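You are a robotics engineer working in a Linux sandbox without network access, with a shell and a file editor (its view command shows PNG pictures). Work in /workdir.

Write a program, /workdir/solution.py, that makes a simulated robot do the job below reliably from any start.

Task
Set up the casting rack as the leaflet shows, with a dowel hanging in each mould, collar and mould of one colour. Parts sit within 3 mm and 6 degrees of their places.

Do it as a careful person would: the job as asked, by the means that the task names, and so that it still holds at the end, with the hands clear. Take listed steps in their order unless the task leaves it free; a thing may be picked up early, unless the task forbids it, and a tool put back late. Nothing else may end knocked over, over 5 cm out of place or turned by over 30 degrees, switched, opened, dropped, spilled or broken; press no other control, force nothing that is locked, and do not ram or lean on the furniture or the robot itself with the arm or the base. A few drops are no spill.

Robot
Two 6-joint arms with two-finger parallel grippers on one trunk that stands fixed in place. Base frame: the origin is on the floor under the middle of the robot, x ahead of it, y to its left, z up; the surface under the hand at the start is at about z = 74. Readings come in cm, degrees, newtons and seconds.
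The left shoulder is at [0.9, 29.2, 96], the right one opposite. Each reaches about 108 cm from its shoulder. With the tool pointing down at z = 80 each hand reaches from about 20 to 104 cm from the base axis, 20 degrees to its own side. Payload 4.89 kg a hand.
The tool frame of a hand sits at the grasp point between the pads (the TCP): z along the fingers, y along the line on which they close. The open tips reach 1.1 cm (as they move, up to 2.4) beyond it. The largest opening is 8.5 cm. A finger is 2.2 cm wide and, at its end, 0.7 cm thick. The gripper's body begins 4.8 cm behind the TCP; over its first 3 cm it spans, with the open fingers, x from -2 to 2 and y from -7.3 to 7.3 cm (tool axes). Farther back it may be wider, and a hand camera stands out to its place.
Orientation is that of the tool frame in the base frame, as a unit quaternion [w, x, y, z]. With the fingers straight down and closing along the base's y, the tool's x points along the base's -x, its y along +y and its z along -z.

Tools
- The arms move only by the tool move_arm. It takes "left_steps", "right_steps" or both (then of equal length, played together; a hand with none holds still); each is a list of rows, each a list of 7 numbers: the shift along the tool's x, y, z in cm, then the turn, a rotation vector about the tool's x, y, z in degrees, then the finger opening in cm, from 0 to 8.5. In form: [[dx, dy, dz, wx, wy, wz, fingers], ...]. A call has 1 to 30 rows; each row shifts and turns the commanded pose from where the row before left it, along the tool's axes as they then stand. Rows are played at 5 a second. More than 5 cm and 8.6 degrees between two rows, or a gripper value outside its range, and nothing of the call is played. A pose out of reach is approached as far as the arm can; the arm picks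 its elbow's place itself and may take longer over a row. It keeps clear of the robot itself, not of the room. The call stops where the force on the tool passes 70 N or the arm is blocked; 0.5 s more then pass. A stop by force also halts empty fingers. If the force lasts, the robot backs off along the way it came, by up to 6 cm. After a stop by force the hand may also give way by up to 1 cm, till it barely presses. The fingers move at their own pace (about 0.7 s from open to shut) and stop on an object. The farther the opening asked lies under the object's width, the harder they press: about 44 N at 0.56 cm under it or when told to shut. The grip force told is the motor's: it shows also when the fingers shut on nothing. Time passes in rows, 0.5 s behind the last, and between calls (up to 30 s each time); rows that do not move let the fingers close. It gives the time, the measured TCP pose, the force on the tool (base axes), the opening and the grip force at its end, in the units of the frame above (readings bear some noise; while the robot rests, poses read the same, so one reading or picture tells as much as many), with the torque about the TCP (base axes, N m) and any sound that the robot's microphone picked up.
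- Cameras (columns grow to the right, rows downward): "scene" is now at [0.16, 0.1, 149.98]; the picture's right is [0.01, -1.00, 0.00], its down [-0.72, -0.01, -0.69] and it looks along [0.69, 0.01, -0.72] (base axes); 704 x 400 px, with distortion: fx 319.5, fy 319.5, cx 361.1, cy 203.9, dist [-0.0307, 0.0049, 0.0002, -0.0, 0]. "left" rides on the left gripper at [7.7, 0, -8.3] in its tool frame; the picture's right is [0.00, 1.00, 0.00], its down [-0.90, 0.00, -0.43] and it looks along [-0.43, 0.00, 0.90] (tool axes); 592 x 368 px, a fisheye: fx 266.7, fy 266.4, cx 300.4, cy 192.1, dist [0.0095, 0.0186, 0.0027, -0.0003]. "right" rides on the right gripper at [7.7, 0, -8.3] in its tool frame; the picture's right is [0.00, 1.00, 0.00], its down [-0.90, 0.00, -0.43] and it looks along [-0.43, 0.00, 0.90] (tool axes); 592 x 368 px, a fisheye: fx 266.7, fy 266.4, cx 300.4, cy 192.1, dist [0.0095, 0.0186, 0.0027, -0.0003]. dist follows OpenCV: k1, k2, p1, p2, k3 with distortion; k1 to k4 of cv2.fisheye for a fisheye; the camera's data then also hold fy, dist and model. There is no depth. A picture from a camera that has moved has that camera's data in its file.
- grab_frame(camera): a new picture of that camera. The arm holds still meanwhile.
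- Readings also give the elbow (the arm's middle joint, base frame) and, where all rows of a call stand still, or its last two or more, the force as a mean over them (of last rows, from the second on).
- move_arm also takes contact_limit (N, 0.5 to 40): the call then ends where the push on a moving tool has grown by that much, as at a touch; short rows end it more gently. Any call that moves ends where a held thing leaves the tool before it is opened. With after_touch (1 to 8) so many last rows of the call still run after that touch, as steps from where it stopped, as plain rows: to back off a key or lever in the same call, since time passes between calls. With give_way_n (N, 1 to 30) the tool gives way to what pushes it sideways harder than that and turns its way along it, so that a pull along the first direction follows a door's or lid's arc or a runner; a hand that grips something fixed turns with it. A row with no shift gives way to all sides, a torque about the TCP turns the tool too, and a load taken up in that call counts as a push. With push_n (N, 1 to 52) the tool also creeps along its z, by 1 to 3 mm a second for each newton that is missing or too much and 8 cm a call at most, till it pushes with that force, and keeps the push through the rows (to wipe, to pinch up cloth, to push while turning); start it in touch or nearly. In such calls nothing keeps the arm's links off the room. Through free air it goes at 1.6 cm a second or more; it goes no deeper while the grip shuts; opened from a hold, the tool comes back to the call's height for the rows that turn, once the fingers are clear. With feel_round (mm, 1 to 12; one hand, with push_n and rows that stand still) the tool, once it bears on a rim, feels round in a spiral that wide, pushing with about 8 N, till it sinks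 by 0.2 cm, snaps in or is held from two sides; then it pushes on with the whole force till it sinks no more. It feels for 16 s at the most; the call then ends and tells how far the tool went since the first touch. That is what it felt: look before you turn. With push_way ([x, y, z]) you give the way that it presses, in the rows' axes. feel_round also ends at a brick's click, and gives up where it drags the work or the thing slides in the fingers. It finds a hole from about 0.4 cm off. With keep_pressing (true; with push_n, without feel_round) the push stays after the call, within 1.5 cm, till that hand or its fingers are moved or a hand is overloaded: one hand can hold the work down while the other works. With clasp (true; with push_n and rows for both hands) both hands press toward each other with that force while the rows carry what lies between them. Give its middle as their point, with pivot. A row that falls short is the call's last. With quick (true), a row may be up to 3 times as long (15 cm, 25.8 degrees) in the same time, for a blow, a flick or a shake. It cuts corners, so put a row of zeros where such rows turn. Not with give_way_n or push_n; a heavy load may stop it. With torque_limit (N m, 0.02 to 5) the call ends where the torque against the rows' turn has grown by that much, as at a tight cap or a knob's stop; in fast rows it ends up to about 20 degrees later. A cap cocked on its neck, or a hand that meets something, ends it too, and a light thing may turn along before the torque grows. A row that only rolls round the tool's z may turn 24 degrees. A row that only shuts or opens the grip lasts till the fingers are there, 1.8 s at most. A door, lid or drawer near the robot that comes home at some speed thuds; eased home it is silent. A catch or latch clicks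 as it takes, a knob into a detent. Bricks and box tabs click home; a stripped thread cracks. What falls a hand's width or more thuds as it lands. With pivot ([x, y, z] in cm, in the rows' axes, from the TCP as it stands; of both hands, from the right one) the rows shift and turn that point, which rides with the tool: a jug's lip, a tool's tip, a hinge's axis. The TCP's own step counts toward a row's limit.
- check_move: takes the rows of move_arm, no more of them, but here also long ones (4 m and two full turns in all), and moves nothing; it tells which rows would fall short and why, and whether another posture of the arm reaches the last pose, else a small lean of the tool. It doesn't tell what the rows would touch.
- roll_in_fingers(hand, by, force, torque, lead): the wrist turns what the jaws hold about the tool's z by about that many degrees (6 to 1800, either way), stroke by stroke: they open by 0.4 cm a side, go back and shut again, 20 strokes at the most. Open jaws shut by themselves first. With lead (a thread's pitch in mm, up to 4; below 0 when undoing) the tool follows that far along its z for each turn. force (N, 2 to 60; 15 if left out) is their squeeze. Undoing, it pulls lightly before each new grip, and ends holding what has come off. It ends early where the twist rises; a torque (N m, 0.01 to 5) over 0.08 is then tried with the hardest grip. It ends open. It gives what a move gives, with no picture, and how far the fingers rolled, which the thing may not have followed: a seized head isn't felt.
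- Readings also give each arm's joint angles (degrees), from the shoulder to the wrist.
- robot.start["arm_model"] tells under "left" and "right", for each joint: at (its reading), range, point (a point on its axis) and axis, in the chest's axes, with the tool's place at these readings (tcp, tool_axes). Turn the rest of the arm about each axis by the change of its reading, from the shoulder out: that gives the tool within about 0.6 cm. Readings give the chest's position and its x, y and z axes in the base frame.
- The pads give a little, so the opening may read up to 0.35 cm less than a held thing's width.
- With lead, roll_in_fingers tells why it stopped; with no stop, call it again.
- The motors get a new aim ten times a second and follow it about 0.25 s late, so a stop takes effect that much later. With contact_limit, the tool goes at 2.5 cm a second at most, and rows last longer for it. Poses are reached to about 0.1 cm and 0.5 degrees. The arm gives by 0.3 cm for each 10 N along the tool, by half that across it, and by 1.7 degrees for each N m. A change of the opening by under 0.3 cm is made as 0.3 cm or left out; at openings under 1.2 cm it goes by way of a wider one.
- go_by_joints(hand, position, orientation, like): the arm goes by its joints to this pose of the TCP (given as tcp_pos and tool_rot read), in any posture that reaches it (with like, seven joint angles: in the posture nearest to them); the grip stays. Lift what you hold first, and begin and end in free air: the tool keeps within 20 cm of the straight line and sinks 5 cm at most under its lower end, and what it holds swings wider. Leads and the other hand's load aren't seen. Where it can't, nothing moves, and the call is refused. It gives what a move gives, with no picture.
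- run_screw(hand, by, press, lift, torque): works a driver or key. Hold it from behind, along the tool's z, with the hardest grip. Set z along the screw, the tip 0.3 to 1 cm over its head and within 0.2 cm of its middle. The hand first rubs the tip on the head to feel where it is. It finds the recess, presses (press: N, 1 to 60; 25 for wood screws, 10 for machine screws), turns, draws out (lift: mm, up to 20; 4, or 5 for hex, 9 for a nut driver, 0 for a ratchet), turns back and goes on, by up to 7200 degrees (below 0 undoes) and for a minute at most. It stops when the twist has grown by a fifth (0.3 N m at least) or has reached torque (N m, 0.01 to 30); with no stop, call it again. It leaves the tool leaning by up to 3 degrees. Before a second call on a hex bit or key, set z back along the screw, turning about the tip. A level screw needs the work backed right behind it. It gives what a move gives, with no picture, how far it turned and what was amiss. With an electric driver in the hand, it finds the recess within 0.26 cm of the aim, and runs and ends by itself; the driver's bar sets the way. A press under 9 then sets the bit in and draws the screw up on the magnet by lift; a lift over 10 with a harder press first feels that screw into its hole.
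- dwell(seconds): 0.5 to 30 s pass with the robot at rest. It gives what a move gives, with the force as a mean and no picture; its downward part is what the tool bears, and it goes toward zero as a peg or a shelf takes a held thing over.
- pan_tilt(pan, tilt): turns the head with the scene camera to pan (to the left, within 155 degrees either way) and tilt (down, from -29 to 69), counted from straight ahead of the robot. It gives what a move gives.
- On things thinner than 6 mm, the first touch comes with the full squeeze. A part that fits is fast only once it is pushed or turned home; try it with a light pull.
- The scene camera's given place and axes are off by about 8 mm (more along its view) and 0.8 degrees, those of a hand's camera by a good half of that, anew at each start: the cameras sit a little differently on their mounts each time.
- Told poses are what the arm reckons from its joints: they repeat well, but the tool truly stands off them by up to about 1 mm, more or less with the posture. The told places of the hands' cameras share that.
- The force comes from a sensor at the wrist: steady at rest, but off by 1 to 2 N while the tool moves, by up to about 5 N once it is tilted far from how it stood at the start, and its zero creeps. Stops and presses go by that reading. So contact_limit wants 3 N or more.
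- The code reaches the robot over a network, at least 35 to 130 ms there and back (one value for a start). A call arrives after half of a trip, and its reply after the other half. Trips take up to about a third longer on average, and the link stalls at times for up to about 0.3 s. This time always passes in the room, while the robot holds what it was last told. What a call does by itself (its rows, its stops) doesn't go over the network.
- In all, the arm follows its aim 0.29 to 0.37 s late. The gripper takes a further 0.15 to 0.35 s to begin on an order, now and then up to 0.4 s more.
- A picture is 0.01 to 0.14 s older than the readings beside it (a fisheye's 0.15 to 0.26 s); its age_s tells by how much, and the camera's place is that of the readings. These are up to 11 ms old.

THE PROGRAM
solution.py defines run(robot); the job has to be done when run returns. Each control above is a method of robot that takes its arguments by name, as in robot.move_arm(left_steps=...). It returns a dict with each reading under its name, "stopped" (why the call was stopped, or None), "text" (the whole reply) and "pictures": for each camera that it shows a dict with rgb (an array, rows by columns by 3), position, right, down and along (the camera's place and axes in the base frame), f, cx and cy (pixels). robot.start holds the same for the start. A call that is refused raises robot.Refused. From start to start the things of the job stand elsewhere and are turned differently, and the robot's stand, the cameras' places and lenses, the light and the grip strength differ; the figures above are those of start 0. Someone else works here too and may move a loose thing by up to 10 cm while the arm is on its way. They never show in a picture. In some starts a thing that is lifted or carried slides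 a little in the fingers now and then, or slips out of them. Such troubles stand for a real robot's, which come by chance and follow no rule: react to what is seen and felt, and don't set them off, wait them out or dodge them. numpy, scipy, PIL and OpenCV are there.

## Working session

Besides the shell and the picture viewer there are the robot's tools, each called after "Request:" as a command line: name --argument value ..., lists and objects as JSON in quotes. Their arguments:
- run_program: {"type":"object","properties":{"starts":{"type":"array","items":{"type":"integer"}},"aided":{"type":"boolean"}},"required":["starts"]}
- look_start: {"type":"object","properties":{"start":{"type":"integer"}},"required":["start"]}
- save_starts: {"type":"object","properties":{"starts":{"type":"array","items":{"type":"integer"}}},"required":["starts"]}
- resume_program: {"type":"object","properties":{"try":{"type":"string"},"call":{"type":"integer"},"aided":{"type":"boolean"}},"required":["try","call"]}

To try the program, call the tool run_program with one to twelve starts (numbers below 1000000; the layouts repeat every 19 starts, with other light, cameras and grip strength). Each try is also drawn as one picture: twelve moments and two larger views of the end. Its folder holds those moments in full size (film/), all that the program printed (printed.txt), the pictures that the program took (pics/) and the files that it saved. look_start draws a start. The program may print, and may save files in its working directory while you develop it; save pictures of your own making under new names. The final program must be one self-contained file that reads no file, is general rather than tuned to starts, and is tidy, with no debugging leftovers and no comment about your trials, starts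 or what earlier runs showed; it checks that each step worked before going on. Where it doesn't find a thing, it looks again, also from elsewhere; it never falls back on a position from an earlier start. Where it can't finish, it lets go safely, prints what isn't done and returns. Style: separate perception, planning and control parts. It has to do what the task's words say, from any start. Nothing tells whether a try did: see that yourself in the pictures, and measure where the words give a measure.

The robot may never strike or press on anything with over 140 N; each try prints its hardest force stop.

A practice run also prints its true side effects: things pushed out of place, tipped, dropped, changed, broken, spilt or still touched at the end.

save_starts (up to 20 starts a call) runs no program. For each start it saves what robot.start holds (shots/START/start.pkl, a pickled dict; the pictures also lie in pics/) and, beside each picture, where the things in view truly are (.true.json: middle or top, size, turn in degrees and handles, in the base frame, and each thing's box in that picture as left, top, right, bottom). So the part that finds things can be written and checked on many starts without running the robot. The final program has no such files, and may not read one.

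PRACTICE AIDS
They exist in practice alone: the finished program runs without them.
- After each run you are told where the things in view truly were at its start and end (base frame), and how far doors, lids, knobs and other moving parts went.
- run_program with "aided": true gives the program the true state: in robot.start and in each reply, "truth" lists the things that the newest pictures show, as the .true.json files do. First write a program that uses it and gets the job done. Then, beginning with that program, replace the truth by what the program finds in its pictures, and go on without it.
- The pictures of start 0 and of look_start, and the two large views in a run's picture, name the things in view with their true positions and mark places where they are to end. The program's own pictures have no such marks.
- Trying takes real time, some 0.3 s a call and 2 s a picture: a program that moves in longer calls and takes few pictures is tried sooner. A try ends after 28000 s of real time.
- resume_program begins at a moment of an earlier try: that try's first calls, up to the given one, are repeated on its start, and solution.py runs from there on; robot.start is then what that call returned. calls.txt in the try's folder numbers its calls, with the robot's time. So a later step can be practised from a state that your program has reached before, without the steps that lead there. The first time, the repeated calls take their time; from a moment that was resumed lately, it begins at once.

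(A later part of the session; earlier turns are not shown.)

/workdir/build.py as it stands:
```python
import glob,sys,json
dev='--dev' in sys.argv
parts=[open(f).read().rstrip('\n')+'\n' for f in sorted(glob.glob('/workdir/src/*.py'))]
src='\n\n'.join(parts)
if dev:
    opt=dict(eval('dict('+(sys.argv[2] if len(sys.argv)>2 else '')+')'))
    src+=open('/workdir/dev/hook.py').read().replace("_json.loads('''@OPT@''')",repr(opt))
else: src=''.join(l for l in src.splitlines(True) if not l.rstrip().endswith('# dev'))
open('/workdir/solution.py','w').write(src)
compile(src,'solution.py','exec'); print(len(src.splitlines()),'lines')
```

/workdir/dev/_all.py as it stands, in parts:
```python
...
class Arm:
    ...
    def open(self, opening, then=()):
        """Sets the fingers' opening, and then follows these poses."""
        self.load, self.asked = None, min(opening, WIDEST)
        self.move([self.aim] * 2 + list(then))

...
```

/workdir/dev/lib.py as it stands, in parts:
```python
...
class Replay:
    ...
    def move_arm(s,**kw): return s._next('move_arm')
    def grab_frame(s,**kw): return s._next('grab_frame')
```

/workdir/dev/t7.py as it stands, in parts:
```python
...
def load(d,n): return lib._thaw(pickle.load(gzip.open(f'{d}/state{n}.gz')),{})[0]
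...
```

```bash
cd /workdir; cat src/60_job.py; cat dev/hook.py
```

```text
# ---------------------------------------------------------------------------
# Control: the job
# ---------------------------------------------------------------------------

MOST_SETBACKS = 24
LOOK_HEIGHT = 2.0
ENTERED = {LEVEL: 0.14, JACKET: 0.14, MOULD: 0.14, UPRIGHT: 0.14, DOWEL: 0.5, BAR: np.inf}
TAP_ROUNDS = [[(0, 0), (-0.15, 0), (0.15, 0), (0, 0.15), (0, -0.15)],
              [(0, 0), (-0.14, 0.14), (-0.14, -0.14), (0.14, 0.14), (0.14, -0.14), (-0.3, 0), (0.3, 0)],
              [(0, 0), (0, 0.3), (0, -0.3), (-0.45, 0), (0.45, 0)]]
SINGLE_TAPS = [[tap] for tap in TAP_ROUNDS[0] + TAP_ROUNDS[1]]


class GiveUp(Exception):
    """The job can't be finished."""


class Job:
    """Works through the leaflet; after any setback it frees the hands, looks again and goes on."""

    def __init__(self, robot):
        self.arms = {hand: Arm(robot, hand) for hand in HANDS}
        self.scene = self.planner = self.impasse = None
        self.inspected = False

    def do(self):
        for _ in range(MOST_SETBACKS):
            try:
                if not self.scene:
                    self.survey()
                self.free_hands()
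                self.find_missing()
                while self.scene.due_seats():
                    checkpoint(self)  # dev
                    self.advance()
                if not self.inspected:
                    self.inspect()
                return
            except Setback as setback:
                print(f"Looking again: {setback}.")
        raise GiveUp("too many attempts failed")

    def finish(self):
        """Leaves the hands empty and clear, whatever came before."""
        for _ in range(4):
            try:
                if self.scene:
                    self.free_hands()
                for arm in self.arms.values():
                    self.park(arm)
                return
            except Setback as setback:
                print(f"While withdrawing: {setback}.")

    def undone(self):
        if not self.scene:
            return ["every step"]
        return [str(seat) for seat in itertools.chain(*self.scene.steps) if not seat.part]

    # -- Getting about -------------------------------------------------------

    def fly(self, arm, goal):
        """Moves an empty hand directly between poses high over the table."""
        while not Postures(arm.hand, [goal]).slack[0] > 2:
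            goal = goal.shifted(-EX)
        arm.move(sweep([waypoint(arm.hand, arm.aim), waypoint(arm.hand, goal)]))

    def way(self, arm, goal, opening, start=None):
        """The rows to a goal, with a pause at each corner."""
        errand = arm.hand, start or arm.aim, goal, opening, arm.load
        legs = arm.load and self.planner.low_route(*errand) or self.planner.route(*errand)
        if not legs:
            if not arm.load:
                self.park(arm)
            raise Setback("there is no clear way")
        return [pose for leg in legs if leg for pose in leg + [leg[-1]] * (1 + (len(leg) > 1))]

    def park(self, arm):
        """Takes a hand aside; where no clear way is known, it first rises over everything."""
        goal = tool_pose(52, 48 * SIDES[arm.hand], 30)
        if np.linalg.norm(arm.aim.p - goal.p) < 3:
            return
        if self.planner and self.planner.route(arm.hand, arm.aim, goal, arm.opening, arm.load):
            return arm.move(self.way(arm, goal, arm.opening))
        if self.planner:
            arm.follow(straight(arm.aim, arm.aim.shifted(max(0.0, goal.p[2] - arm.aim.p[2]) * EZ)))
        self.fly(arm, goal)

    def call(self, hand):
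        """The arm of this hand, with the other one out of its way."""
        self.park(self.arms[HANDS[hand == HANDS[0]]])
        return self.arms[hand]

    # -- Looking -------------------------------------------------------------

    def survey(self):
        """Finds the base, calibrates the cameras on it, and finds everything else."""
        views, base = [], None
        for x, y, height in ((58, 32, 34), (52, 18, 38), (62, 42, 38)):
            for hand, arm in self.arms.items():
                self.fly(arm, tool_pose(x, y * SIDES[hand], height))
                views.append(arm.look())
            base = find_base(Chart(views, *AREA))
            if base:
                break
        else:
            raise GiveUp("the base wasn't found")
        x, y, _ = base.pose.p
        for hand, side in SIDES.items():
            arm = self.call(hand)
            for dx, dy, height, yaw in ((-8, 33 * side, 22, 0), (12, 33 * side, 24, 0), (-2, 8 * side + 5, 18, 80),
                                        (-3, 8 * side, 23, 0), (-2, 8 * side - 5, 18, -80)):
                self.fly(arm, tool_pose(x + dx, y + dy, height, yaw))
                views.append(arm.look())
        base = calibrate(base, [arm.camera for arm in self.arms.values()], views)
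        labels, clarity = read_labels(base, views)
        chart = Chart(views, *AREA)
        scene = Scene(base, rack_seats(labels))
        if not convincing(evidence(base, views, ())) or clarity < 0.4 or not scene.chart_room(chart):
            raise Setback("the base and its surroundings weren't made out")
        scene.search(chart, 1.05)
        scene.chart_clutter(chart)
        self.scene, self.planner = scene, Planner(scene)
        log("survey", base.pose.p.round(2), round(base.pose.yaw, 2), labels, [str(Body(a, None, c)) for a, c, _ in scene.missing()])  # dev

    def look_from(self, hand, pose):
        """A picture from this pose, with the fingers wide open."""
        arm = self.call(hand)
        arm.open(WIDEST, self.way(arm, pose, WIDEST))
        return arm.look()

    def find_missing(self):
        """Looks for the parts that aren't accounted for, first where one was lost and then over the whole table."""
        outlooks, chart = self.planner.outlooks(self.scene.last_loss), Chart([], *AREA)
        for least in np.linspace(1.15, 0.95, MOST_OUTLOOKS // 3):
            if not self.scene.missing():
                break
            views = [self.look_from(*outlook) for outlook in itertools.islice(outlooks, 3)]
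            for part in self.scene.gone(views):
                self.scene.forget(part)
            chart.views += views
            self.scene.search(chart, least)
            log("  find", [(str(p), p.middle.round(1), round(p.pose.tilt)) for p in self.scene.parts[-1:]], [str(Body(a, None, c)) for a, c, _ in self.scene.missing()])  # dev

    def confirm(self, arm, part, reach):
        """Looks at a part that is to be picked up, and at its neighbours."""
        view = arm.look()
        seen = self.scene.sighting(part, view, reach)
        absent = [other for other in self.scene.gone([view]) if other is not part] + [part] * (not seen)
        for other in absent:
            self.scene.forget(other)
        if absent:
            raise Setback(f"the {absent[-1]} isn't where it was")
        shift = np.linalg.norm(seen.middle - part.middle)
        log("   seen", (seen.middle - part.middle).round(2), ev(seen, view, self.scene.bodies(part)))  # dev
        part.pose = seen.pose
        if shift > 0.7:
            raise Setback(f"the {part} has shifted")
        return view

    def sight_rack(self, view, seat):
        """Notes where this view shows the base and what is to carry a seat's part."""
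        base = self.scene.sighting(self.scene.base, view, 0.5) or self.scene.base_anew([view])
        log("   rack", base and (base.pose.p - self.scene.base.pose.p).round(2), base and round(base.pose.yaw - self.scene.base.pose.yaw, 2), ev(base, view, self.scene.bodies(self.scene.base)))  # dev
        if base:
            self.scene.move_rack(base.pose)
        for support in seat.supports:
            seen = self.scene.sighting(support.part, view, 0)
            log("   support", seen and (seen.pose.p - support.part.pose.p).round(2), ev(seen, view, self.scene.bodies(support.part)))  # dev
            if seen:
                support.part.pose = seen.pose

    def inspect(self):
        """Looks the finished rack over."""
        x, y, _ = self.scene.base.middle
        hand = HANDS[int(y < 0)]
        poses = [self.planner.viewpoint(hand, tool_pose(x - 12, y + aside, 24, pitch=25)) for aside in (9, -9)]
        views = [self.look_from(hand, pose) for pose in poses if pose]
        base = self.scene.sighting(self.scene.base, views[-1], 0.5) or self.scene.base_anew(views) if views else None
        if not base:
            raise Setback("the base doesn't show")
        self.scene.move_rack(base.pose)
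        amiss, self.inspected = self.scene.unseated(views), True
        for part in amiss:
            self.scene.forget(part)
        if amiss:
            raise Setback(f"the {amiss[0]} no longer shows in its place")

    # -- Handling ------------------------------------------------------------

    def advance(self):
        """Brings one part to its seat, or a step nearer to it."""
        seats = self.scene.due_seats()
        move = self.planner.next_move(seats)
        if not move:
            trouble = f"no way was found to bring the {seats[0]} to its place"
            if seats == self.impasse:
                raise GiveUp(trouble)
            self.impasse = seats
            for part in [part for part in self.scene.parts if part.shape is seats[0].shape and not part.seat]:
                self.scene.forget(part)
            raise Setback(trouble)
        place, transfer = move
        self.inspected = False
        arm = self.call(transfer.hand)
        log(transfer.part, isinstance(place, Spot) and place.pose.p.round(0), arm.hand, round(transfer.cost, 1), transfer.width, waypoint(arm.hand, transfer.part.pose * transfer.grip).round(0), round(transfer.shortfall, 2))  # dev
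        target = place.target(self.scene.base) * Pose.flat(0, 0, 0, transfer.twist)
        self.planner.tried += [(arm.hand, pose * transfer.grip) for pose in (transfer.part.pose, target)]
        self.take(arm, transfer)
        self.put(arm, place, transfer.twist, transfer.shortfall)
        self.planner.tried.clear()
        if isinstance(place, Spot):
            raise Setback(f"the {transfer.part} had to be set down on the way")

    def take(self, arm, transfer):
        """Closes the fingers on a part."""
        part = transfer.part
        tool = part.pose * transfer.grip
        tips = tool.to_world(pad_corners(transfer.width))[:, 2].min()
        over = part.skin[:, 2].max() + 1.5 - tips
        hover = risen(tool, max(TABLE_Z + TRAVEL_HEIGHT - tips, over))
        arm.open(transfer.opening, self.way(arm, hover, transfer.opening))
        self.confirm(arm, part, 1.2)
        tool = part.pose * transfer.grip
        above, near = risen(tool, over), risen(tool, 0.4)
        arm.move(straight(arm.aim, above, 1.0) + straight(above, near, GUARDED_ROW) + straight(near, tool, GENTLE_ROW),
                 TOUCH)
        self.confirm(arm, part, 0.6)
        tool = Pose((part.pose * transfer.grip).p, arm.aim.R)
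        if np.linalg.norm(tool.p - arm.aim.p) > 0.1:
            arm.follow(straight(arm.aim, tool, GENTLE_ROW), TOUCH)
        if not arm.close_on(transfer.width):
            self.scene.forget(part)
            raise Setback(f"the {part} wasn't gripped")
        arm.load = Load(part, transfer.width, closed_grip(transfer, arm.aim))

    def put(self, arm, place, twist, shortfall=0.0):
        """Carries the held part to a seat or a spot, lowers it in by sight and touch, and lets go of it."""
        part = arm.load.part
        target = place.target(self.scene.base) * Pose.flat(0, 0, 0, twist)
        drawn = risen(arm.aim, 3.6 if part.shape is DOWEL and part.standing else PARTING)
        hover = (target * arm.load.grip).shifted((place.depth + LOOK_HEIGHT + 1.0) * EZ)
        rows = straight(arm.aim, drawn, 0.6) + self.way(arm, hover, arm.opening, drawn)
        for taps in SINGLE_TAPS if part.shape in (BAR, DOWEL) else TAP_ROUNDS:
            arm.move(rows + straight(rows[-1], rows[-1].shifted(-EZ), GUARDED_ROW))
            goal = self.line_up(arm, place)
            if self.insert(arm, goal, place, shortfall, taps):
                return self.leave(arm, place, shortfall)
            rise = max(1.5, goal.p[2] + place.depth + LOOK_HEIGHT + 1.0 - arm.aim.p[2])
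            rows = straight(arm.aim, arm.aim.shifted(rise * EZ), 1.0)
        arm.move(rows)
        raise Setback(f"the {part} didn't go in")

    def line_up(self, arm, place):
        """Brings the held part over its place, as the camera shows both. Returns the tool's pose at that place."""
        load, part = arm.load, arm.load.part
        for _ in range(4):
            view = arm.look()
            seen = self.scene.held(part, view, load.grip)
            if not seen:
                raise Setback(f"the {part} doesn't show between the fingers")
            log("   held", load.grip.inverse().step_to(view.tool.inverse() * seen.pose).round(2), ev(seen, view, self.scene.bodies(part)))  # dev
            part.pose, load.grip = seen.pose, seen.pose.inverse() * view.tool
            if isinstance(place, Seat):
                self.sight_rack(view, place)
            target = aligned(part.shape, place.target(self.scene.base), part.pose)
            over = target.shifted((place.depth + LOOK_HEIGHT) * EZ)
            errors = np.abs(over.to_world(part.shape.skin) - part.skin).max(0)
            log("   error", errors.round(2))  # dev
            if errors[:2].max() < 0.8 and errors[2] < 4.0:
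                break
            arm.move(self.way(arm, over * load.grip, arm.opening) if errors[:2].max() > 3.0
                     else straight(arm.aim, over * load.grip, 1.0), TOUCH)
        return target * load.grip

    def insert(self, arm, goal, place, shortfall, taps):
        """Lowers the held part until it bears; while that is on a rim, tries again at the next of these offsets.

        A part that has entered but binds is pressed on. Returns whether it went all the way.
        """
        sideways = unit(goal.R[:, 1] * (1, 1, 0))
        mouth, home = max(place.depth, shortfall), shortfall + place.slack
        for along, across in taps:
            aimed = goal.shifted(along * np.cross(EZ, sideways) + across * sideways)
            over, bottom = aimed.shifted((mouth + 0.4) * EZ), aimed.shifted((shortfall - 0.4) * EZ)
            poses = [arm.aim]
            if arm.aim.p[2] < over.p[2]:
                poses += straight(arm.aim, arm.aim.shifted((over.p[2] - arm.aim.p[2] + 0.3) * EZ), GUARDED_ROW)
            poses += straight(poses[-1], over, GUARDED_ROW) + [over]
            arm.lower(poses[1:] + descent(over, bottom), TOUCH)
            gap = arm.pose.p[2] - goal.p[2]
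            log("   lowered", along, across, round(gap, 2), arm.force)  # dev
            if home <= gap < place.depth - ENTERED[arm.load.part.shape]:
                arm.lower(straight(arm.aim, bottom, GENTLE_ROW if gap < 2 else GUARDED_ROW / 2), PRESS)
                gap = arm.pose.p[2] - goal.p[2]
                log("   lowered", 9, 9, round(gap, 2), arm.force)  # dev
            if gap < home:
                return True
            if gap > mouth + 0.8:
                break
        return False

    def leave(self, arm, place, shortfall):
        """Lets go of the held part, and checks that it sits in its place."""
        part, scene = arm.load.part, self.scene
        part.pose = aligned(part.shape, place.target(scene.base), part.pose)
        tips = arm.aim.to_world(pad_corners(arm.opening))[:, 2].min()
        clear = risen(arm.aim, part.skin[:, 2].max() + shortfall + 2.5 - tips)
        arm.open(arm.load.width + RELEASE_MARGIN, straight(arm.aim, clear, 1.0))
        view = arm.look()
        if isinstance(place, Seat):
            self.sight_rack(view, place)
        seen = scene.sighting(part, view, 0.5)
        log("   verify", seen and (seen.pose.p - place.target(scene.base).p).round(2), ev(seen, view, scene.bodies(part)))  # dev
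        if not seen or isinstance(place, Seat) and not place.holds(seen, scene.base):
            scene.forget(part)
            raise Setback(f"the {part} doesn't sit in its place")
        part.pose = seen.pose
        scene.settle()

    def free_hands(self):
        """Sets down what a hand still holds, and raises the hands over the parts."""
        for arm in self.arms.values():
            if arm.load:
                self.unload(arm)
            if arm.dropped:
                self.scene.forget(arm.dropped)
                arm.dropped = None
            lack = TABLE_Z + TRAVEL_HEIGHT + 2.5 - arm.aim.p[2]
            if lack > 0:
                arm.open(max(arm.opening + 1.0, arm.asked), straight(arm.aim, risen(arm.aim, lack), 1.0))

    def unload(self, arm):
        """Puts the held part back or on a free spot; failing that, lowers it where it is until it bears."""
        load = arm.load
        way_out = load.tries < 3 and self.planner.unloading(arm.hand, load)
        load.origin, load.tries = None, load.tries + 1
        if way_out:
            return self.put(arm, *way_out)
        drop = load.part.skin[:, 2].min() - TABLE_Z + 0.5
        arm.follow(straight(arm.aim, arm.aim.shifted(-drop * EZ), GUARDED_ROW / 2), TOUCH)
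        arm.dropped = load.part
        arm.open(load.width + RELEASE_MARGIN)


def run(robot):
    job = Job(robot)
    try:
        job.do()
    except GiveUp as reason:
        print(f"Stopped: {reason}.")
    job.finish()
    undone = job.undone()
    print("Not done: " + ", ".join(undone) + "." if undone else "The rack is set up.")


# ---- development hook ----
import pickle as _pickle, time as _time, traceback as _traceback, io as _io, os as _os, json as _json
_CALLS = []
_OPT = _json.loads('''@OPT@''')
_SHAPES = {s.name: s for s in (BASE, LEVEL, JACKET, MOULD, UPRIGHT, BAR, DOWEL, LEAFLET)}
_BASE = [0]


def log(*a):
    print(f"[{len(_CALLS)}]", *a)


def ev(body, view, others):
    if not body:
        return None
    e = evidence(body, [view], others)
    return f"e{e.edges:.2f} p{e.paint:.2f} n{e.count}"


def _freeze(x, memo):
    if isinstance(x, Shape) and x.name in _SHAPES:
        return ("shape", x.name)
    if isinstance(x, (list, tuple)):
        return (type(x).__name__, [_freeze(y, memo) for y in x])
    if type(x).__name__ in ("Scene", "Body", "Pose", "Seat", "Shape", "Box", "Rod", "Clutter", "Camera"):
        if id(x) in memo:
            return ("ref", id(x))
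        memo[id(x)] = 1
        return ("obj", (id(x), type(x).__name__, {k: _freeze(v, memo) for k, v in x.__dict__.items()}))
    return ("raw", x)


def _thaw(t, memo):
    k, v = t
    if k == "shape":
        return _SHAPES[v]
    if k in ("list", "tuple"):
        return (list if k == "list" else tuple)(_thaw(y, memo) for y in v)
    if k == "ref":
        return memo[v]
    if k == "obj":
        x = memo[v[0]] = object.__new__(globals()[v[1]])
        x.__dict__.update({a: _thaw(b, memo) for a, b in v[2].items()})
        return x
    return v


def checkpoint(job):
    import gzip
    state = [job.scene] + [[a.camera, a.aim, a.asked] for a in job.arms.values()]
    _pickle.dump(_freeze(state, {}), gzip.open(f"state{len(_CALLS)}.gz", "wb", 1))


def _restore(job, path):
    import gzip
    state = _thaw(_pickle.load(gzip.open(path)), {})
    job.scene, job.planner = state[0], Planner(state[0])
    for a, (a.camera, a.aim, a.asked) in zip(job.arms.values(), state[1:]):
        pass
    for seat in itertools.chain(*job.scene.steps):
        seat.slack = np.clip(0.4 * seat.depth, 0.3, 0.6)


class _Recorder:
    def __init__(self, robot):
        self._robot, self.start, self.Refused = robot, robot.start, robot.Refused

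    def __getattr__(self, name):
        def call(**kw):
            t = _time.time()
            reply = getattr(self._robot, name)(**kw)
            kept = dict(reply, real=_time.time() - t)
            kept["pictures"] = {c: {k: v for k, v in p.items() if k != "rgb"} for c, p in reply.get("pictures", {}).items()}
            _CALLS.append((name, kw, kept))
            if name == "grab_frame":
                cv2.imwrite(f"c{len(_CALLS)}.png", np.asarray(reply["pictures"][kw["camera"]]["rgb"])[..., ::-1])
            return reply
        return call


_init, _due = Job.__init__, Scene.due_seats


def _new_init(self, robot):
    _init(self, robot)
    if _OPT.get("state"):
        _restore(self, _OPT["state"])


def _new_due(self):
    empty = [[s for s in seats if not s.part] for k, seats in enumerate(self.steps) if k not in _OPT.get("skip", [])]
    return next(filter(None, empty), [])


Job.__init__, Scene.due_seats = _new_init, _new_due
if _OPT.get("skip"):
    Job.inspect = lambda self: None
_move, _leave, _DROPS, _SEATED = Arm.move, Job.leave, list(_OPT.get("drop", [])), [0]


class _Enough(BaseException):
    pass


_RNG, _ONCE, _JOB, _put = np.random.default_rng(_OPT.get("seed", 0)), set(), [], Job.put


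def _new_put(self, arm, place, twist, shortfall=0.0):
    _JOB[:] = [self]
    part = arm.load.part
    if _OPT.get("odds") and isinstance(place, Seat) and not _DROPS:
        key = (part.shape.name, part.colour, id(place))
        if key not in _ONCE and _RNG.random() < _OPT["odds"].get(part.shape.name, 0):
            _DROPS.append((part.shape.name, _RNG.uniform(0.2, 1.0)))
        _ONCE.add(key)
    return _put(self, arm, place, twist, shortfall)


def _new_move(self, poses, touch=None):
    if self.load and _DROPS and _DROPS[0][0] in self.load.part.shape.name and len(poses) > 8 and not touch:
        _, share, lift, pitch = (_DROPS.pop(0) + (0, 0))[:4]
        if share is not None:
            after = [self.aim] * 2
            if isinstance(share, tuple):
                job = _JOB[0]
                _move(self, poses[:7])
                goal = Pose(job.scene.base.pose.p + share[:3], self.aim.R if len(share) < 4 else about(EZ, share[3]) @ self.aim.R)
                goal = goal.shifted(self.aim.p - self.load.part.pose.p if len(share) < 4 else about(EZ, share[3]) @ (self.aim.p - self.load.part.pose.p))
                _move(self, job.way(self, goal, self.opening))
                self.follow(straight(self.aim, goal, 1.0))
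                after = [self.aim] * 2
            else:
                k = max(2, int(share * len(poses)))
                self.follow(poses[:k - 2])
                after = poses[k - 2:k + 2]
            if lift:
                up = self.aim.shifted(lift * EZ)
                self.follow(straight(self.aim, up) + straight(up, Pose(up.p, about(EY, -pitch) @ up.R)))
                after = [self.aim] * 2
            part, asked, grip, self.load = self.load.part, self.asked, self.load.grip, None
            log("DROP", part, share if isinstance(share, tuple) else round(share, 2), part.middle.round(1))
            self.asked = asked + SQUEEZE + 0.5
            self.follow(after)
            part.pose = self.aim * grip.inverse()
            self.asked, self.dropped = asked, part
            self.follow([self.aim] * 2)
            if lift:
                self.follow(straight(self.aim, up.shifted(6 * EZ)))
            raise Setback(f"the {part} slipped out of the fingers")
    return _move(self, poses, touch)


Job.put = _new_put
_advance, _LAY = Job.advance, list(_OPT.get("lay", []))


def _new_advance(self):
    """lay=[(name, [(along, across, yaw, attitude)...])]: lays a part down, in the base's frame (across + = behind), and forgets it"""
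    seat = self.scene.due_seats()[0]
    if _LAY and _LAY[0][0] in seat.shape.name:
        part = self.scene.loose(seat.shape, seat.colour)[0]
        for along, across, yaw, k in _LAY.pop(0)[1]:
            attitude = (lying_attitudes(part.shape) + [ON_HEAD])[k]
            spot = Spot(self.scene.base.pose * Pose.flat(along, across, 0, yaw) * resting(part.shape, attitude))
            transfer = self.planner.transfer(part, part.pose, spot.pose)
            log("LAY", part, spot.pose.p.round(1), transfer and (transfer.hand, round(transfer.cost, 1), transfer.width))
            if not transfer:
                break
            arm = self.call(transfer.hand)
            self.take(arm, transfer)
            self.put(arm, spot, transfer.twist, transfer.shortfall)
            self.free_hands()
        self.scene.forget(part)
        raise Setback("laid")
    _advance(self)


Job.advance = _new_advance
if _OPT.get("odds"):
    MOST_SETBACKS = 45


def _new_leave(self, arm, place, shortfall):
    _leave(self, arm, place, shortfall)
    _SEATED[0] += isinstance(place, Seat)
    if _SEATED[0] >= _OPT.get("seats", 999):
        raise _Enough()


Arm.move, Job.leave = _new_move, _new_leave
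exec(_OPT.get("exec", ""))
_run = run


def run(robot):
    global _RNG
    _RNG = np.random.default_rng(int(abs(sum(robot.start["left_tcp_pos"])) * 100) + _OPT.get("seed", 0))
    t = _time.time()
    try:
        _run(_Recorder(robot))
    except _Enough:
        print("Stopped: enough")
    except Exception:
        print(_traceback.format_exc())
    finally:
        _pickle.dump((dict({k: v for k, v in robot.start.items() if k != "pictures"}, opt=_OPT), _CALLS), open("calls.pkl", "wb"))
        print("real time", round(_time.time() - t), "cpu", round(_time.process_time()), "calls", len(_CALLS))
```

```bash
cd /workdir; python3 build.py --dev "state='/workdir/st/27_state69.gz',lay=[('jacket',[(-28,-10,0,0),(-23.2,0,90,0)]),('mould',[(-28,-10,90,0),(-23.2,0,90,0)])],seats=2"
```

```text
2464 lines
```

Request:
resume_program --try "013_start27" --call 69

```text
start 27: the program ran to its end; ended at 1262 s after 331 calls; force stops 0; side effects: none; picture: runs/030_start27/film.png
truly, at the start (base frame, cm): casting rack base middle [75.3, -0.2, 75.1], turned -87.0 degrees; round spirit level middle [85.2, -4.2, 74.9], turned -143.0 degrees; mould jacket middle [61.2, 24.8, 75.7], turned 79.0 degrees; silicone mould middle [72.4, -27.8, 76.4], turned 169.0 degrees; collared dowel middle [86.6, -33.6, 80.4], turned 90.0 degrees; mould jacket middle [63.8, 36.4, 75.7], turned -178.0 degrees; silicone mould middle [70.2, -39.8, 76.4], turned 167.0 degrees; collared dowel middle [86.8, -37.6, 80.4], turned 90.0 degrees; mould jacket middle [73.4, 25.4, 75.7], turned 105.0 degrees; silicone mould middle [60.5, -38.0, 76.4], turned -111.0 degrees; collared dowel middle [86.7, -25.0, 80.4], turned 90.0 degrees; mould jacket middle [70.9, 41.3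, 75.7], turned -169.0 degrees; silicone mould middle [98.3, -39.1, 76.4], turned -150.0 degrees; collared dowel middle [86.4, -29.2, 80.4], turned 90.0 degrees; rack upright middle [100.6, 34.2, 80.0], turned 157.0 degrees; rack upright middle [85.9, 22.5, 80.0], turned 3.0 degrees
truly, at the end (base frame, cm): casting rack base middle [75.3, -0.2, 75.1], turned -86.0 degrees; round spirit level middle [76.4, -18.2, 76.5], turned -158.0 degrees; mould jacket middle [75.4, -1.4, 77.0], turned 64.0 degrees; silicone mould middle [62.0, 26.8, 76.3], turned -93.0 degrees; collared dowel middle [86.6, -33.6, 80.4], turned 90.0 degrees; mould jacket middle [75.8, -8.1, 77.0], turned 151.0 degrees; silicone mould middle [70.2, -39.8, 76.4], turned 167.0 degrees; collared dowel middle [86.8, -37.6, 80.4], turned 90.0 degrees; mould jacket middle [74.5, 12.3, 77.0], turned 112.0 degrees; silicone mould middle [60.5, -38.0, 76.4], turned -111.0 degrees; collared dowel middle [86.7, -25.0, 80.4], turned 90.0 degrees; mould jacket middle [75.0, 5.4, 77.0], turned 161.0 degrees; silicone mould middle [98.3, -39.1, 76.4], turned -150.0 degrees; collared dowel middle [86.4, -29.2, 80.4], turned 90.0 degrees; rack upright middle [100.6, 34.2, 80.0], turned 157.0 degrees; rack upright middle [85.9, 22.5, 80.0], turned 3.0 degrees
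.02 0.02 0.  ] e0.86 p0.88 n116
[255]    grip 4.8 4.13 [ 0.5 -0.1  3.4]
Looking again: the purple mould wasn't gripped.
[262]    merit purple mould 1.33
[262]   find [('purple mould', array([62.5, 26.7, 76.3]), 85)] []
[262] purple mould False left 21.4 4.8 [ 66.  27.  78.   3. -35.  -0.] 0.0
[264]    seen [-0.06  0.02  0.  ] e0.86 p0.98 n118
[266]    seen [-0.    0.04  0.  ] e0.79 p0.98 n118
[268]    grip 4.8 4.13 [-0.1  0.1  4.1]
Looking again: the purple mould wasn't gripped.
[275]    merit purple mould 1.36
[275]   find [('purple mould', array([62.3, 26.8, 76.3]), 85)] []
[275] purple mould False left 22.4 4.8 [ 66.  27.  77.   3. -45.  -0.] 0.0
[277]    seen [-0.07 -0.01  0.  ] e0.81 p0.98 n118
[279]    seen [0.01 0.02 0.  ] e0.85 p0.84 n116
[280]    grip 4.8 4.13 [0.  0.1 5.1]
Looking again: the purple mould wasn't gripped.
[287]    merit purple mould 1.35
[287]   find [('purple mould', array([62.3, 26.8, 76.3]), 85)] []
[287] purple mould False left 23.5 4.8 [ 66.  27.  78.   3. -35.  -0.] 0.0
[289]    seen [-0.05  0.    0.  ] e0.90 p0.98 n118
[291]    seen [0.01 0.02 0.  ] e0.81 p0.98 n118
[293]    grip 4.8 4.08 [ 0.4 -0.3  1.1]
Looking again: the purple mould wasn't gripped.
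[300]    merit purple mould 1.31
[300]   find [('purple mould', array([62.2, 26.8, 76.3]), 85)] []
[300] purple mould False left 24.7 4.8 [ 66.  27.  78.   4. -35.   0.] 0.0
[302]    seen [-0.03 -0.01  0.  ] e0.88 p0.98 n118
[304]    seen [-0.03  0.04  0.  ] e0.83 p0.98 n118
[305]    grip 4.8 4.13 [-0.2  0.8  4.4]
Looking again: the purple mould wasn't gripped.
[312]    merit purple mould 1.37
[312]   find [('purple mould', array([62.1, 26.8, 76.3]), 85)] []
[312] purple mould False left 25.7 4.8 [ 66.  27.  78.   4. -35.  -0.] 0.0
[314]    seen [-0.05  0.01  0.  ] e0.90 p0.98 n118
[316]    seen [-0.02 -0.    0.  ] e0.78 p0.98 n118
[317]    grip 4.8 4.13 [-0.2  0.3  4.3]
Looking again: the purple mould wasn't gripped.
[324]    merit purple mould 1.34
[324]   find [('purple mould', array([62.1, 26.8, 76.3]), 85)] []
[324] purple mould False left 27.1 4.8 [ 66.  27.  77.   4. -45.  -0.] 0.0
[326]    seen [-0.07  0.01  0.  ] e0.77 p0.91 n118
[328]    seen [-0.    0.01  0.  ] e0.81 p0.88 n116
[329]    grip 4.8 4.13 [-0.1  0.1  5.1]
Looking again: the purple mould wasn't gripped.
Stopped: too many attempts failed.
Not done: purple mould, yellow mould, pink mould, teal mould, upright, upright, bar, purple dowel, yellow dowel, pink dowel, teal dowel.
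real time 1553 cpu 207 calls 331
```

```bash
cd /workdir; head -120 runs/030_start27/printed.txt | cut -c1-170
```

```text
[1] LAY jacket [63.6 28.9 76.5] ('left', np.float64(4.8), 4.95)
[3]    seen [-0.04  0.05  0.  ] e0.95 p0.79 n103
[5]    seen [ 0.04 -0.03  0.  ] e0.73 p0.79 n103
[7]    grip 4.95 4.99 [ 0.6 -1.2 -0.8]
[9]    scores [0.89 0.86 0.86 0.78]
[9]    held [ 0.02  0.02 -0.    0.46  1.04  0.  ] e0.84 p0.98 n95
[9]    error [0.04 0.06 0.14]
[10]    lowered 0 0 0.09 [0.9 0.1 1.2]
[12]    verify [ 0.5  -0.05  0.  ] e0.70 p0.98 n104
[13] LAY jacket [72.2 22.9 76.5] ('left', np.float64(1.8), 3.5)
[15]    seen [ 0.25 -0.06  0.  ] e0.84 p0.98 n57
[17]    seen [0.01 0.04 0.  ] e0.93 p0.98 n54
[18]    grip 3.5 3.47 [-0.1 -0.2  0.5]
[20]    scores [0.87 0.83 0.76 0.9 ]
[20]    held [ -0.    -0.     0.02   0.18  -0.63 -17.2 ] e0.90 p0.98 n36
[20]    error [0.06 0.09 0.03]
[21]    lowered 0 0 0.06 [-0.1 -0.5  1. ]
[23]    verify [ 0.04 -0.45  0.  ] e0.78 p0.98 n44
Looking again: laid.
[31]    merit jacket 1.34
[31]   find [('jacket', array([74. , 22.5, 76.4]), 89)] []
[31] jacket [62. 31. 76.] left 1.1 4.95 [74. 23. 78.  4.  1. -6.] 0.0
[33]    seen [-0.01 -0.02  0.  ] e0.78 p0.98 n70
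[35]    seen [0.08 0.12 0.  ] e0.83 p0.98 n67
[37]    grip 4.95 4.99 [-0.8 -2.6  5.7]
[39]    scores [0.79 0.82 0.82 0.81]
[39]    held [ 0.01  0.06 -0.08  0.36  1.04 -0.  ] e0.74 p0.98 n67
[39]    error [0.21 0.06 0.15]
[40]    lowered 0 0 0.13 [-0.2 -0.1  1.3]
[42]    verify [-0.07 -0.42  0.  ] e0.85 p0.98 n68
Looking again: the jacket had to be set down on the way.
[43] jacket False left 4.7 4.95 [ 66.  31.  78.   1. -40.   0.] 0.0
[45]    seen [ 0.05 -0.06  0.  ] e0.80 p0.98 n57
[47]    seen [-0.04  0.02  0.  ] e0.90 p0.98 n53
[48]    grip 4.95 4.93 [-0.5  0.2  2.1]
[51]    scores [0.96 0.9  0.91 0.84]
[51]    held [ 0.07  0.   -0.01 -0.02 -0.02  0.  ] e0.87 p0.98 n43
[51]    rack [ 0.03 -0.05  0.  ] -0.03 e0.97 p0.98 n215
[51]    error [0.12 0.08 0.05]
[52]    lowered 0 0 0.67 [ 0.9 -1.7 -0.1]
[53]    lowered 9 9 -0.04 [ 0.4 -2.5  8.4]
[55]    rack [-0.02  0.01  0.  ] 0.04 e0.97 p0.98 n203
[55]    verify [-0.16  0.14  0.  ] e0.84 p0.98 n82
[55] LAY purple mould [61.3 27.  76.1] ('left', np.float64(4.1), 4.8)
[57]    seen [-0.02  0.    0.  ] e0.85 p0.98 n111
[59]    seen [-0.07  0.01  0.  ] e0.87 p0.98 n115
[61]    grip 4.8 4.88 [ 1.1 -1.1  0.1]
[64]    scores [0.8  0.83 0.78 0.78]
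[64]    held [ 0.35 -0.11 -0.13 -0.16 -0.47  0.  ] e0.80 p0.95 n107
[64]    error [0.07 0.12 0.48]
[65]    lowered 0 0 -0.06 [-0.6  0.   2.2]
[67]    verify [-0.09 -0.17  0.  ] e0.78 p0.98 n117
[68] LAY purple mould [71.6 22.8 76.1] ('left', np.float64(2.3), 4.8)
[70]    seen [ 0.08 -0.05  0.  ] e0.86 p0.98 n84
[72]    seen [ 0.04 -0.03  0.  ] e0.71 p0.98 n80
[73]    grip 4.8 4.16 [ 0.2 -0.6  1. ]
Looking again: the purple mould wasn't gripped.
[80]    merit purple mould 1.38
[80]   find [('purple mould', array([63.7, 26.7, 76.3]), 85)] []
[80] purple mould False left 4.2 4.8 [ 67.  27.  78.   3. -35.  -0.] 0.0
[82]    seen [-0.02 -0.    0.  ] e0.86 p0.98 n118
[84]    seen [-0.07  0.04  0.  ] e0.81 p0.98 n118
[85]    grip 4.8 4.13 [0.4 0.  2.4]
Looking again: the purple mould wasn't gripped.
[92]    merit purple mould 1.37
[92]   find [('purple mould', array([63.6, 26.7, 76.3]), 85)] []
[92] purple mould False left 5.4 4.8 [ 67.  27.  78.   3. -35.   0.] 0.0
[94]    seen [-0.02  0.03  0.  ] e0.89 p0.98 n118
[96]    seen [-0.04  0.05  0.  ] e0.80 p0.98 n118
[97]    grip 4.8 4.13 [0.6 0.2 2.8]
Looking again: the purple mould wasn't gripped.
[104]    merit purple mould 1.36
[104]   find [('purple mould', array([63.5, 26.7, 76.3]), 85)] []
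[104] purple mould False left 6.5 4.8 [ 67.  27.  78.   3. -35.  -0.] 0.0
[106]    seen [-0.04 -0.04  0.  ] e0.91 p0.98 n118
[108]    seen [-0.01  0.03  0.  ] e0.83 p0.98 n118
[109]    grip 4.8 4.13 [ 0.7 -0.3  3.3]
Looking again: the purple mould wasn't gripped.
[116]    merit purple mould 1.36
[116]   find [('purple mould', array([63.4, 26.7, 76.3]), 85)] []
[116] purple mould False left 7.7 4.8 [ 67.  27.  78.   3. -35.  -0.] 0.0
[118]    seen [-0.03  0.01  0.  ] e0.88 p0.98 n118
[120]    seen [-0.05  0.03  0.  ] e0.81 p0.98 n118
[121]    grip 4.8 4.13 [-0.4 -0.2  4.3]
Looking again: the purple mould wasn't gripped.
[128]    merit purple mould 1.37
[128]   find [('purple mould', array([63.4, 26.7, 76.3]), 85)] []
[128] purple mould False left 8.7 4.8 [ 67.  27.  78.   3. -35.  -0.] 0.0
[130]    seen [-0.03 -0.    0.  ] e0.88 p0.98 n118
[132]    seen [-0.05  0.    0.  ] e0.85 p0.98 n118
[133]    grip 4.8 4.13 [-0.4 -0.3  4.5]
Looking again: the purple mould wasn't gripped.
[140]    merit purple mould 1.36
[140]   find [('purple mould', array([63.3, 26.7, 76.3]), 85)] []
[140] purple mould False left 10.2 4.8 [ 67.  27.  78.   3. -35.   0.] 0.0
[142]    seen [-0.02  0.    0.  ] e0.87 p0.95 n118
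[144]    seen [-0.04  0.03  0.  ] e0.81 p0.98 n118
[145]    grip 4.8 4.16 [-0.7 -0.2  1.5]
Looking again: the purple mould wasn't gripped.
[152]    merit purple mould 1.37
[152]   find [('purple mould', array([63.1, 26.7, 76.3]), 85)] []
[152] purple mould False left 11.2 4.8 [ 67.  27.  77.   3. -45.  -0.] 0.0
[154]    seen [-0.01  0.02  0.  ] e0.86 p0.84 n118
[156]    seen [-0.03 -0.01  0.  ] e0.86 p0.81 n116
[157]    grip 4.8 4.16 [-0.2 -0.1  2.7]
Looking again: the purple mould wasn't gripped.
[164]    merit purple mould 1.34
[164]   find [('purple mould', array([63.1, 26.7, 76.3]), 85)] []
[164] purple mould False left 12.2 4.8 [ 66.  27.  78.   3. -35.   0.] 0.0
[166]    seen [-0.03 -0.    0.  ] e0.90 p0.98 n118
[168]    seen [-0.04  0.03  0.  ] e0.86 p0.95 n118
[170]    grip 4.8 4.13 [-0.1 -0.1  2.9]
Looking again: the purple mould wasn't gripped.
[177]    merit purple mould 1.35
[177]   find [('purple mould', array([63. , 26.7, 76.3]), 85)] []
[177] purple mould False left 13.4 4.8 [ 66.  27.  78.   3. -35.  -0.] 0.0
[179]    seen [-0.01  0.02  0.  ] e0.89 p0.98 n118
[181]    seen [-0.06  0.01  0.  ] e0.83 p0.98 n118
[182]    grip 4.8 4.13 [-0.6 -0.1  4.3]
Looking again: the purple mould wasn't gripped.
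```

```bash
cd /workdir; cat dev/pics.py; rm -f v/a.png; python3 dev/pics.py runs/030_start27 64 67 70 72 82 84
```

```text
import cv2,sys,numpy as np
d=sys.argv[1]; ims=[cv2.imread(f'{d}/c{n}.png')[::-1,::-1] for n in sys.argv[2:]]
c=min(3,len(ims))
while len(ims)%c: ims.append(ims[0]*0)
cv2.imwrite('/workdir/v/a.png',np.vstack([np.hstack(ims[i:i+c]) for i in range(0,len(ims),c)]))
```

View /workdir/v/a.png

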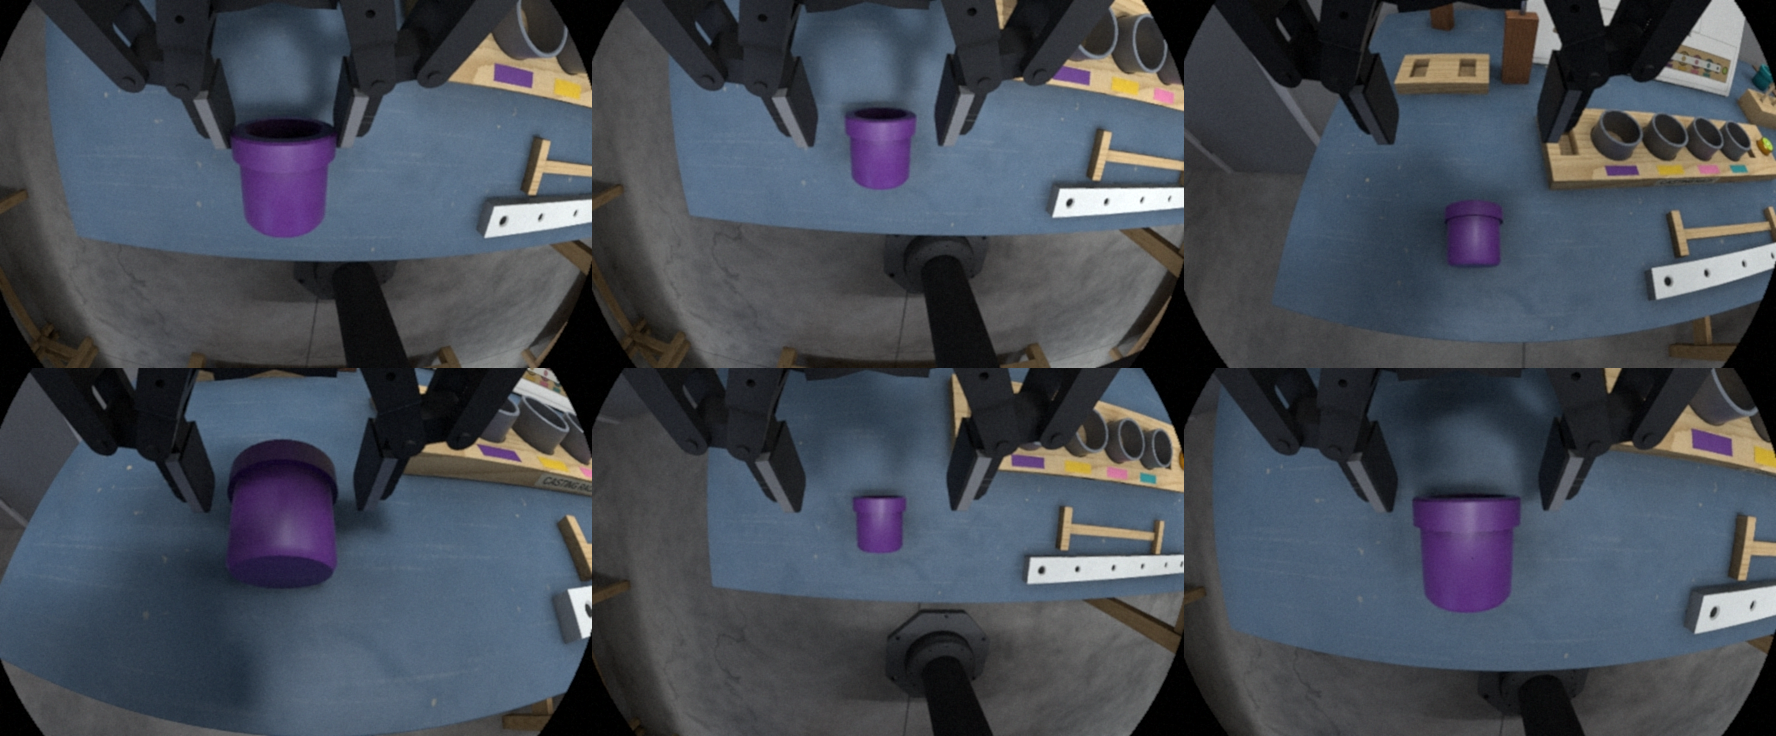

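```bash
cd /workdir; grep -h "grip 4.8 " runs/*/printed.txt | awk '{print $4}' | sort | uniq -c; cat > /tmp/g.py <<'E'
import pickle,numpy as np
st,C=pickle.load(open('/workdir/runs/030_start27/calls.pkl','rb'))
for n in (60,61,62,72,73,74,84,85,86):
    name,kw,r=C[n-1]
    print(n,name,{k:(np.round(v,2).tolist()[-2:] if 'steps' in k else v) for k,v in kw.items()},r.get('left_tcp_pos'),r.get('left_tool_rot'),r.get('left_grip_width'),r.get('left_finger_force'),r.get('stopped'))
    if n in(61,73,85): print(r['text'][:900])
E
python3 /tmp/g.py
```

```text
      2 4.08
     16 4.13
      4 4.16
      1 4.71
      3 4.72
      4 4.75
      1 4.76
      1 4.77
      2 4.79
      8 4.8
      2 4.81
      7 4.83
      1 4.84
      1 4.85
      4 4.86
      8 4.87
     12 4.88
      2 4.9
60 move_arm {'left_steps': [[0.09, 0.0, -0.05, -0.0, -0.0, -0.0, 6.8]], 'contact_limit': 5.0} [71.44, -27.37, 80.15] [0.331, 0.242, 0.908, -0.087] 6.85 0.1 None
61 move_arm {'left_steps': [[0.0, 0.0, 0.0, 0.0, 0.0, 0.0, 3.6], [0.0, 0.0, 0.0, 0.0, 0.0, 0.0, 3.6]]} [71.45, -27.36, 80.19] [0.329, 0.241, 0.909, -0.089] 4.88 23.0 None
t: 373.7
left_tcp_pos: [71.45, -27.36, 80.19]
left_tool_rot: [0.329, 0.241, 0.909, -0.089]
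left_force: [1.1, -1.1, 0.1]
left_mean force: [1.0, -1.13, -0.38]
left_moment: [0.13, 0.05, 0.17]
left_grip_width: 4.88
left_finger_force: 23.0
left_joint angles: [40.2, 65.7, 0.0, 56.8, 161.8, 96.5, 8.2]
left_elbow: [35.09, 16.41, 113.51]
right_tcp_pos: [52.0, -47.97, 104.05]
right_tool_rot: [0.0, 0.001, 1.0, -0.001]
right_force: [0.2, 0.0, 0.7]
right_mean force: [0.28, -0.13, 0.59]
right_moment: [-0.02, 0.07, -0.03]
right_grip_width: 3.68
right_finger_force: 0.1
right_joint angles: [-24.1, -4.7, 0.0, 109.6, 104.9, 90.1, -24.1]
right_elbow: [3.1, -39.89, 138.39]
left joints allow a turn about the tool's z of: [180.0, -160.0]
chest position: [0.01, -0.02, 95.99]
chest axes: [[1.0, 0.0, 0.0], [0.0, 1.0, 0.0], [0.0, 0.0, 1.0]]
head pan, tilt: [3.9, 45.6]
62 move_arm {'left_steps': [[0.26, 1.22, 0.03, 0.09, 1.93, -0.75, 3.6], [0.24, 1.23, 0.03, 0.12, 1.93, -0.75, 3.6]]} [69.34, 4.8, 83.15] [-0.087, 0.093, 0.992, 0.007] 4.88 23.5 None
72 grab_frame {'camera': 'left'} None None None None None
73 move_arm {'left_steps': [[0.0, 0.0, 0.0, 0.0, 0.0, 0.0, 3.6], [0.0, 0.0, 0.0, 0.0, 0.0, 0.0, 3.6]]} [65.12, 26.96, 77.86] [0.045, -0.025, 0.999, -0.002] 4.16 12.5 None
t: 410.1
left_tcp_pos: [65.12, 26.96, 77.86]
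left_tool_rot: [0.045, -0.025, 0.999, -0.002]
left_force: [0.2, -0.6, 1.0]
left_mean force: [0.17, -0.34, 0.67]
left_moment: [0.03, 0.01, 0.04]
left_grip_width: 4.16
left_finger_force: 12.5
left_joint angles: [1.6, 32.7, 0.0, 108.7, 146.6, 90.1, 4.5]
left_elbow: [28.9, 40.69, 131.8]
right_tcp_pos: [52.0, -47.97, 104.05]
right_tool_rot: [0.0, 0.001, 1.0, -0.001]
right_force: [0.0, 0.5, 0.8]
right_mean force: [0.13, 0.41, 0.66]
right_moment: [-0.11, 0.01, -0.02]
right_grip_width: 3.68
right_finger_force: 0.1
right_joint angles: [-24.1, -4.7, 0.0, 109.6, 104.9, 90.1, -24.1]
right_elbow: [3.1, -39.89, 138.39]
left joints allow a turn about the tool's z of: [180.0, -170.0]
chest position: [0.01, -0.02, 95.99]
chest axes: [[1.0, 0.0, 0.0], [0.0, 1.0, 0.0], [0.0, 0.0, 1.0]]
head pan, tilt: [3.9, 45.6]
74 move_arm {'left_steps': [[-0.08, -0.0, -0.93, 0.0, 0.0, 0.0, 5.16], [-0.08, -0.0, -0.93, 0.0, 0.0, 0.0, 5.16]]} [65.06, 26.99, 89.94] [0.045, -0.025, 0.999, -0.002] 5.2 0.0 None
84 grab_frame {'camera': 'left'} None None None None None
85 move_arm {'left_steps': [[0.0, 0.0, 0.0, 0.0, 0.0, 0.0, 3.6], [0.0, 0.0, 0.0, 0.0, 0.0, 0.0, 3.6]]} [67.08, 26.88, 77.66] [-0.3, -0.025, 0.954, -0.009] 4.13 11.4 None
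t: 448.7
left_tcp_pos: [67.08, 26.88, 77.66]
left_tool_rot: [-0.3, -0.025, 0.954, -0.009]
left_force: [0.4, 0.0, 2.4]
left_mean force: [0.12, -0.01, 2.04]
left_moment: [0.0, -0.15, -0.02]
left_grip_width: 4.13
left_finger_force: 11.4
left_joint angles: [0.7, 50.8, 0.0, 69.2, 85.2, 87.8, 3.1]
left_elbow: [38.91, 40.91, 122.8]
right_tcp_pos: [52.0, -47.97, 104.05]
right_tool_rot: [0.0, 0.001, 1.0, -0.001]
right_force: [0.0, 0.8, 0.3]
right_mean force: [0.06, 0.67, 0.36]
right_moment: [-0.13, 0.0, -0.02]
right_grip_width: 3.68
right_finger_force: 0.0
right_joint angles: [-24.1, -4.7, 0.0, 109.6, 104.9, 90.1, -24.1]
right_elbow: [3.1, -39.89, 138.39]
left joints allow a turn about the tool's z of: [170.0, -170.0]
chest position: [0.01, -0.02, 95.99]
chest axes: [[1.0, 0.0, 0.0], [0.0, 1.0, 0.0], [0.0, 0.0, 1.0]]
head pan, tilt: [3.9, 45.6]
86 move_arm {'left_steps': [[0.55, -0.0, -0.78, 0.0, 0.0, 0.0, 5.13], [0.55, -0.0, -0.78, 0.0, 0.0, 0.0, 5.13]]} [67.03, 26.9, 90.04] [-0.3, -0.025, 0.954, -0.009] 5.2 0.0 None
```

```bash
cd /workdir; sed -n '1,3p;68,72p;150,156p' runs/030_start27/calls.txt | cut -c1-150; ls runs/030_start27/state*; cat > solution.py <<'E'
import numpy as np, cv2
def run(robot):
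    def shot(n):
        import time; time.sleep(.4)
        cv2.imwrite(f"c{n}.png", np.asarray(robot.grab_frame(camera="left")["pictures"]["left"]["rgb"])[..., ::-1])
    def mv(rows):
        r = robot.move_arm(left_steps=rows)
        print(rows[-1], r["left_tcp_pos"], r["left_grip_width"], r["left_finger_force"], r["left_force"], r["stopped"])
    shot(1)
    mv([[0]*6+[4.4]]*2); shot(2)
    mv([[0]*6+[3.6]]*2); shot(3)
    mv([[0]*6+[2.9]]*2); shot(4)
    mv([[0.55,0,-0.78,0,0,0,2.9]]*4); shot(5)
    mv([[0,0,0,0,7,0,2.9]]*5); shot(6)
E
```

```text
1 2.9 s move_arm
2 3.2 s grab_frame
3 5.2 s move_arm
68 191.2 s move_arm
69 191.6 s grab_frame
70 194.5 s move_arm
71 198.2 s move_arm
72 198.6 s grab_frame
150 439.8 s move_arm
151 440.2 s grab_frame
152 446.6 s move_arm
153 447.0 s grab_frame
154 448.7 s move_arm
155 452.8 s move_arm
156 459.4 s move_arm
runs/030_start27/state1.gz
runs/030_start27/state104.gz
runs/030_start27/state116.gz
runs/030_start27/state128.gz
runs/030_start27/state140.gz
runs/030_start27/state152.gz
runs/030_start27/state164.gz
runs/030_start27/state177.gz
runs/030_start27/state189.gz
runs/030_start27/state201.gz
runs/030_start27/state213.gz
runs/030_start27/state225.gz
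runs/030_start27/state237.gz
runs/030_start27/state250.gz
runs/030_start27/state262.gz
runs/030_start27/state275.gz
runs/030_start27/state287.gz
runs/030_start27/state300.gz
runs/030_start27/state31.gz
runs/030_start27/state312.gz
runs/030_start27/state324.gz
runs/030_start27/state43.gz
runs/030_start27/state55.gz
runs/030_start27/state80.gz
runs/030_start27/state92.gz
```

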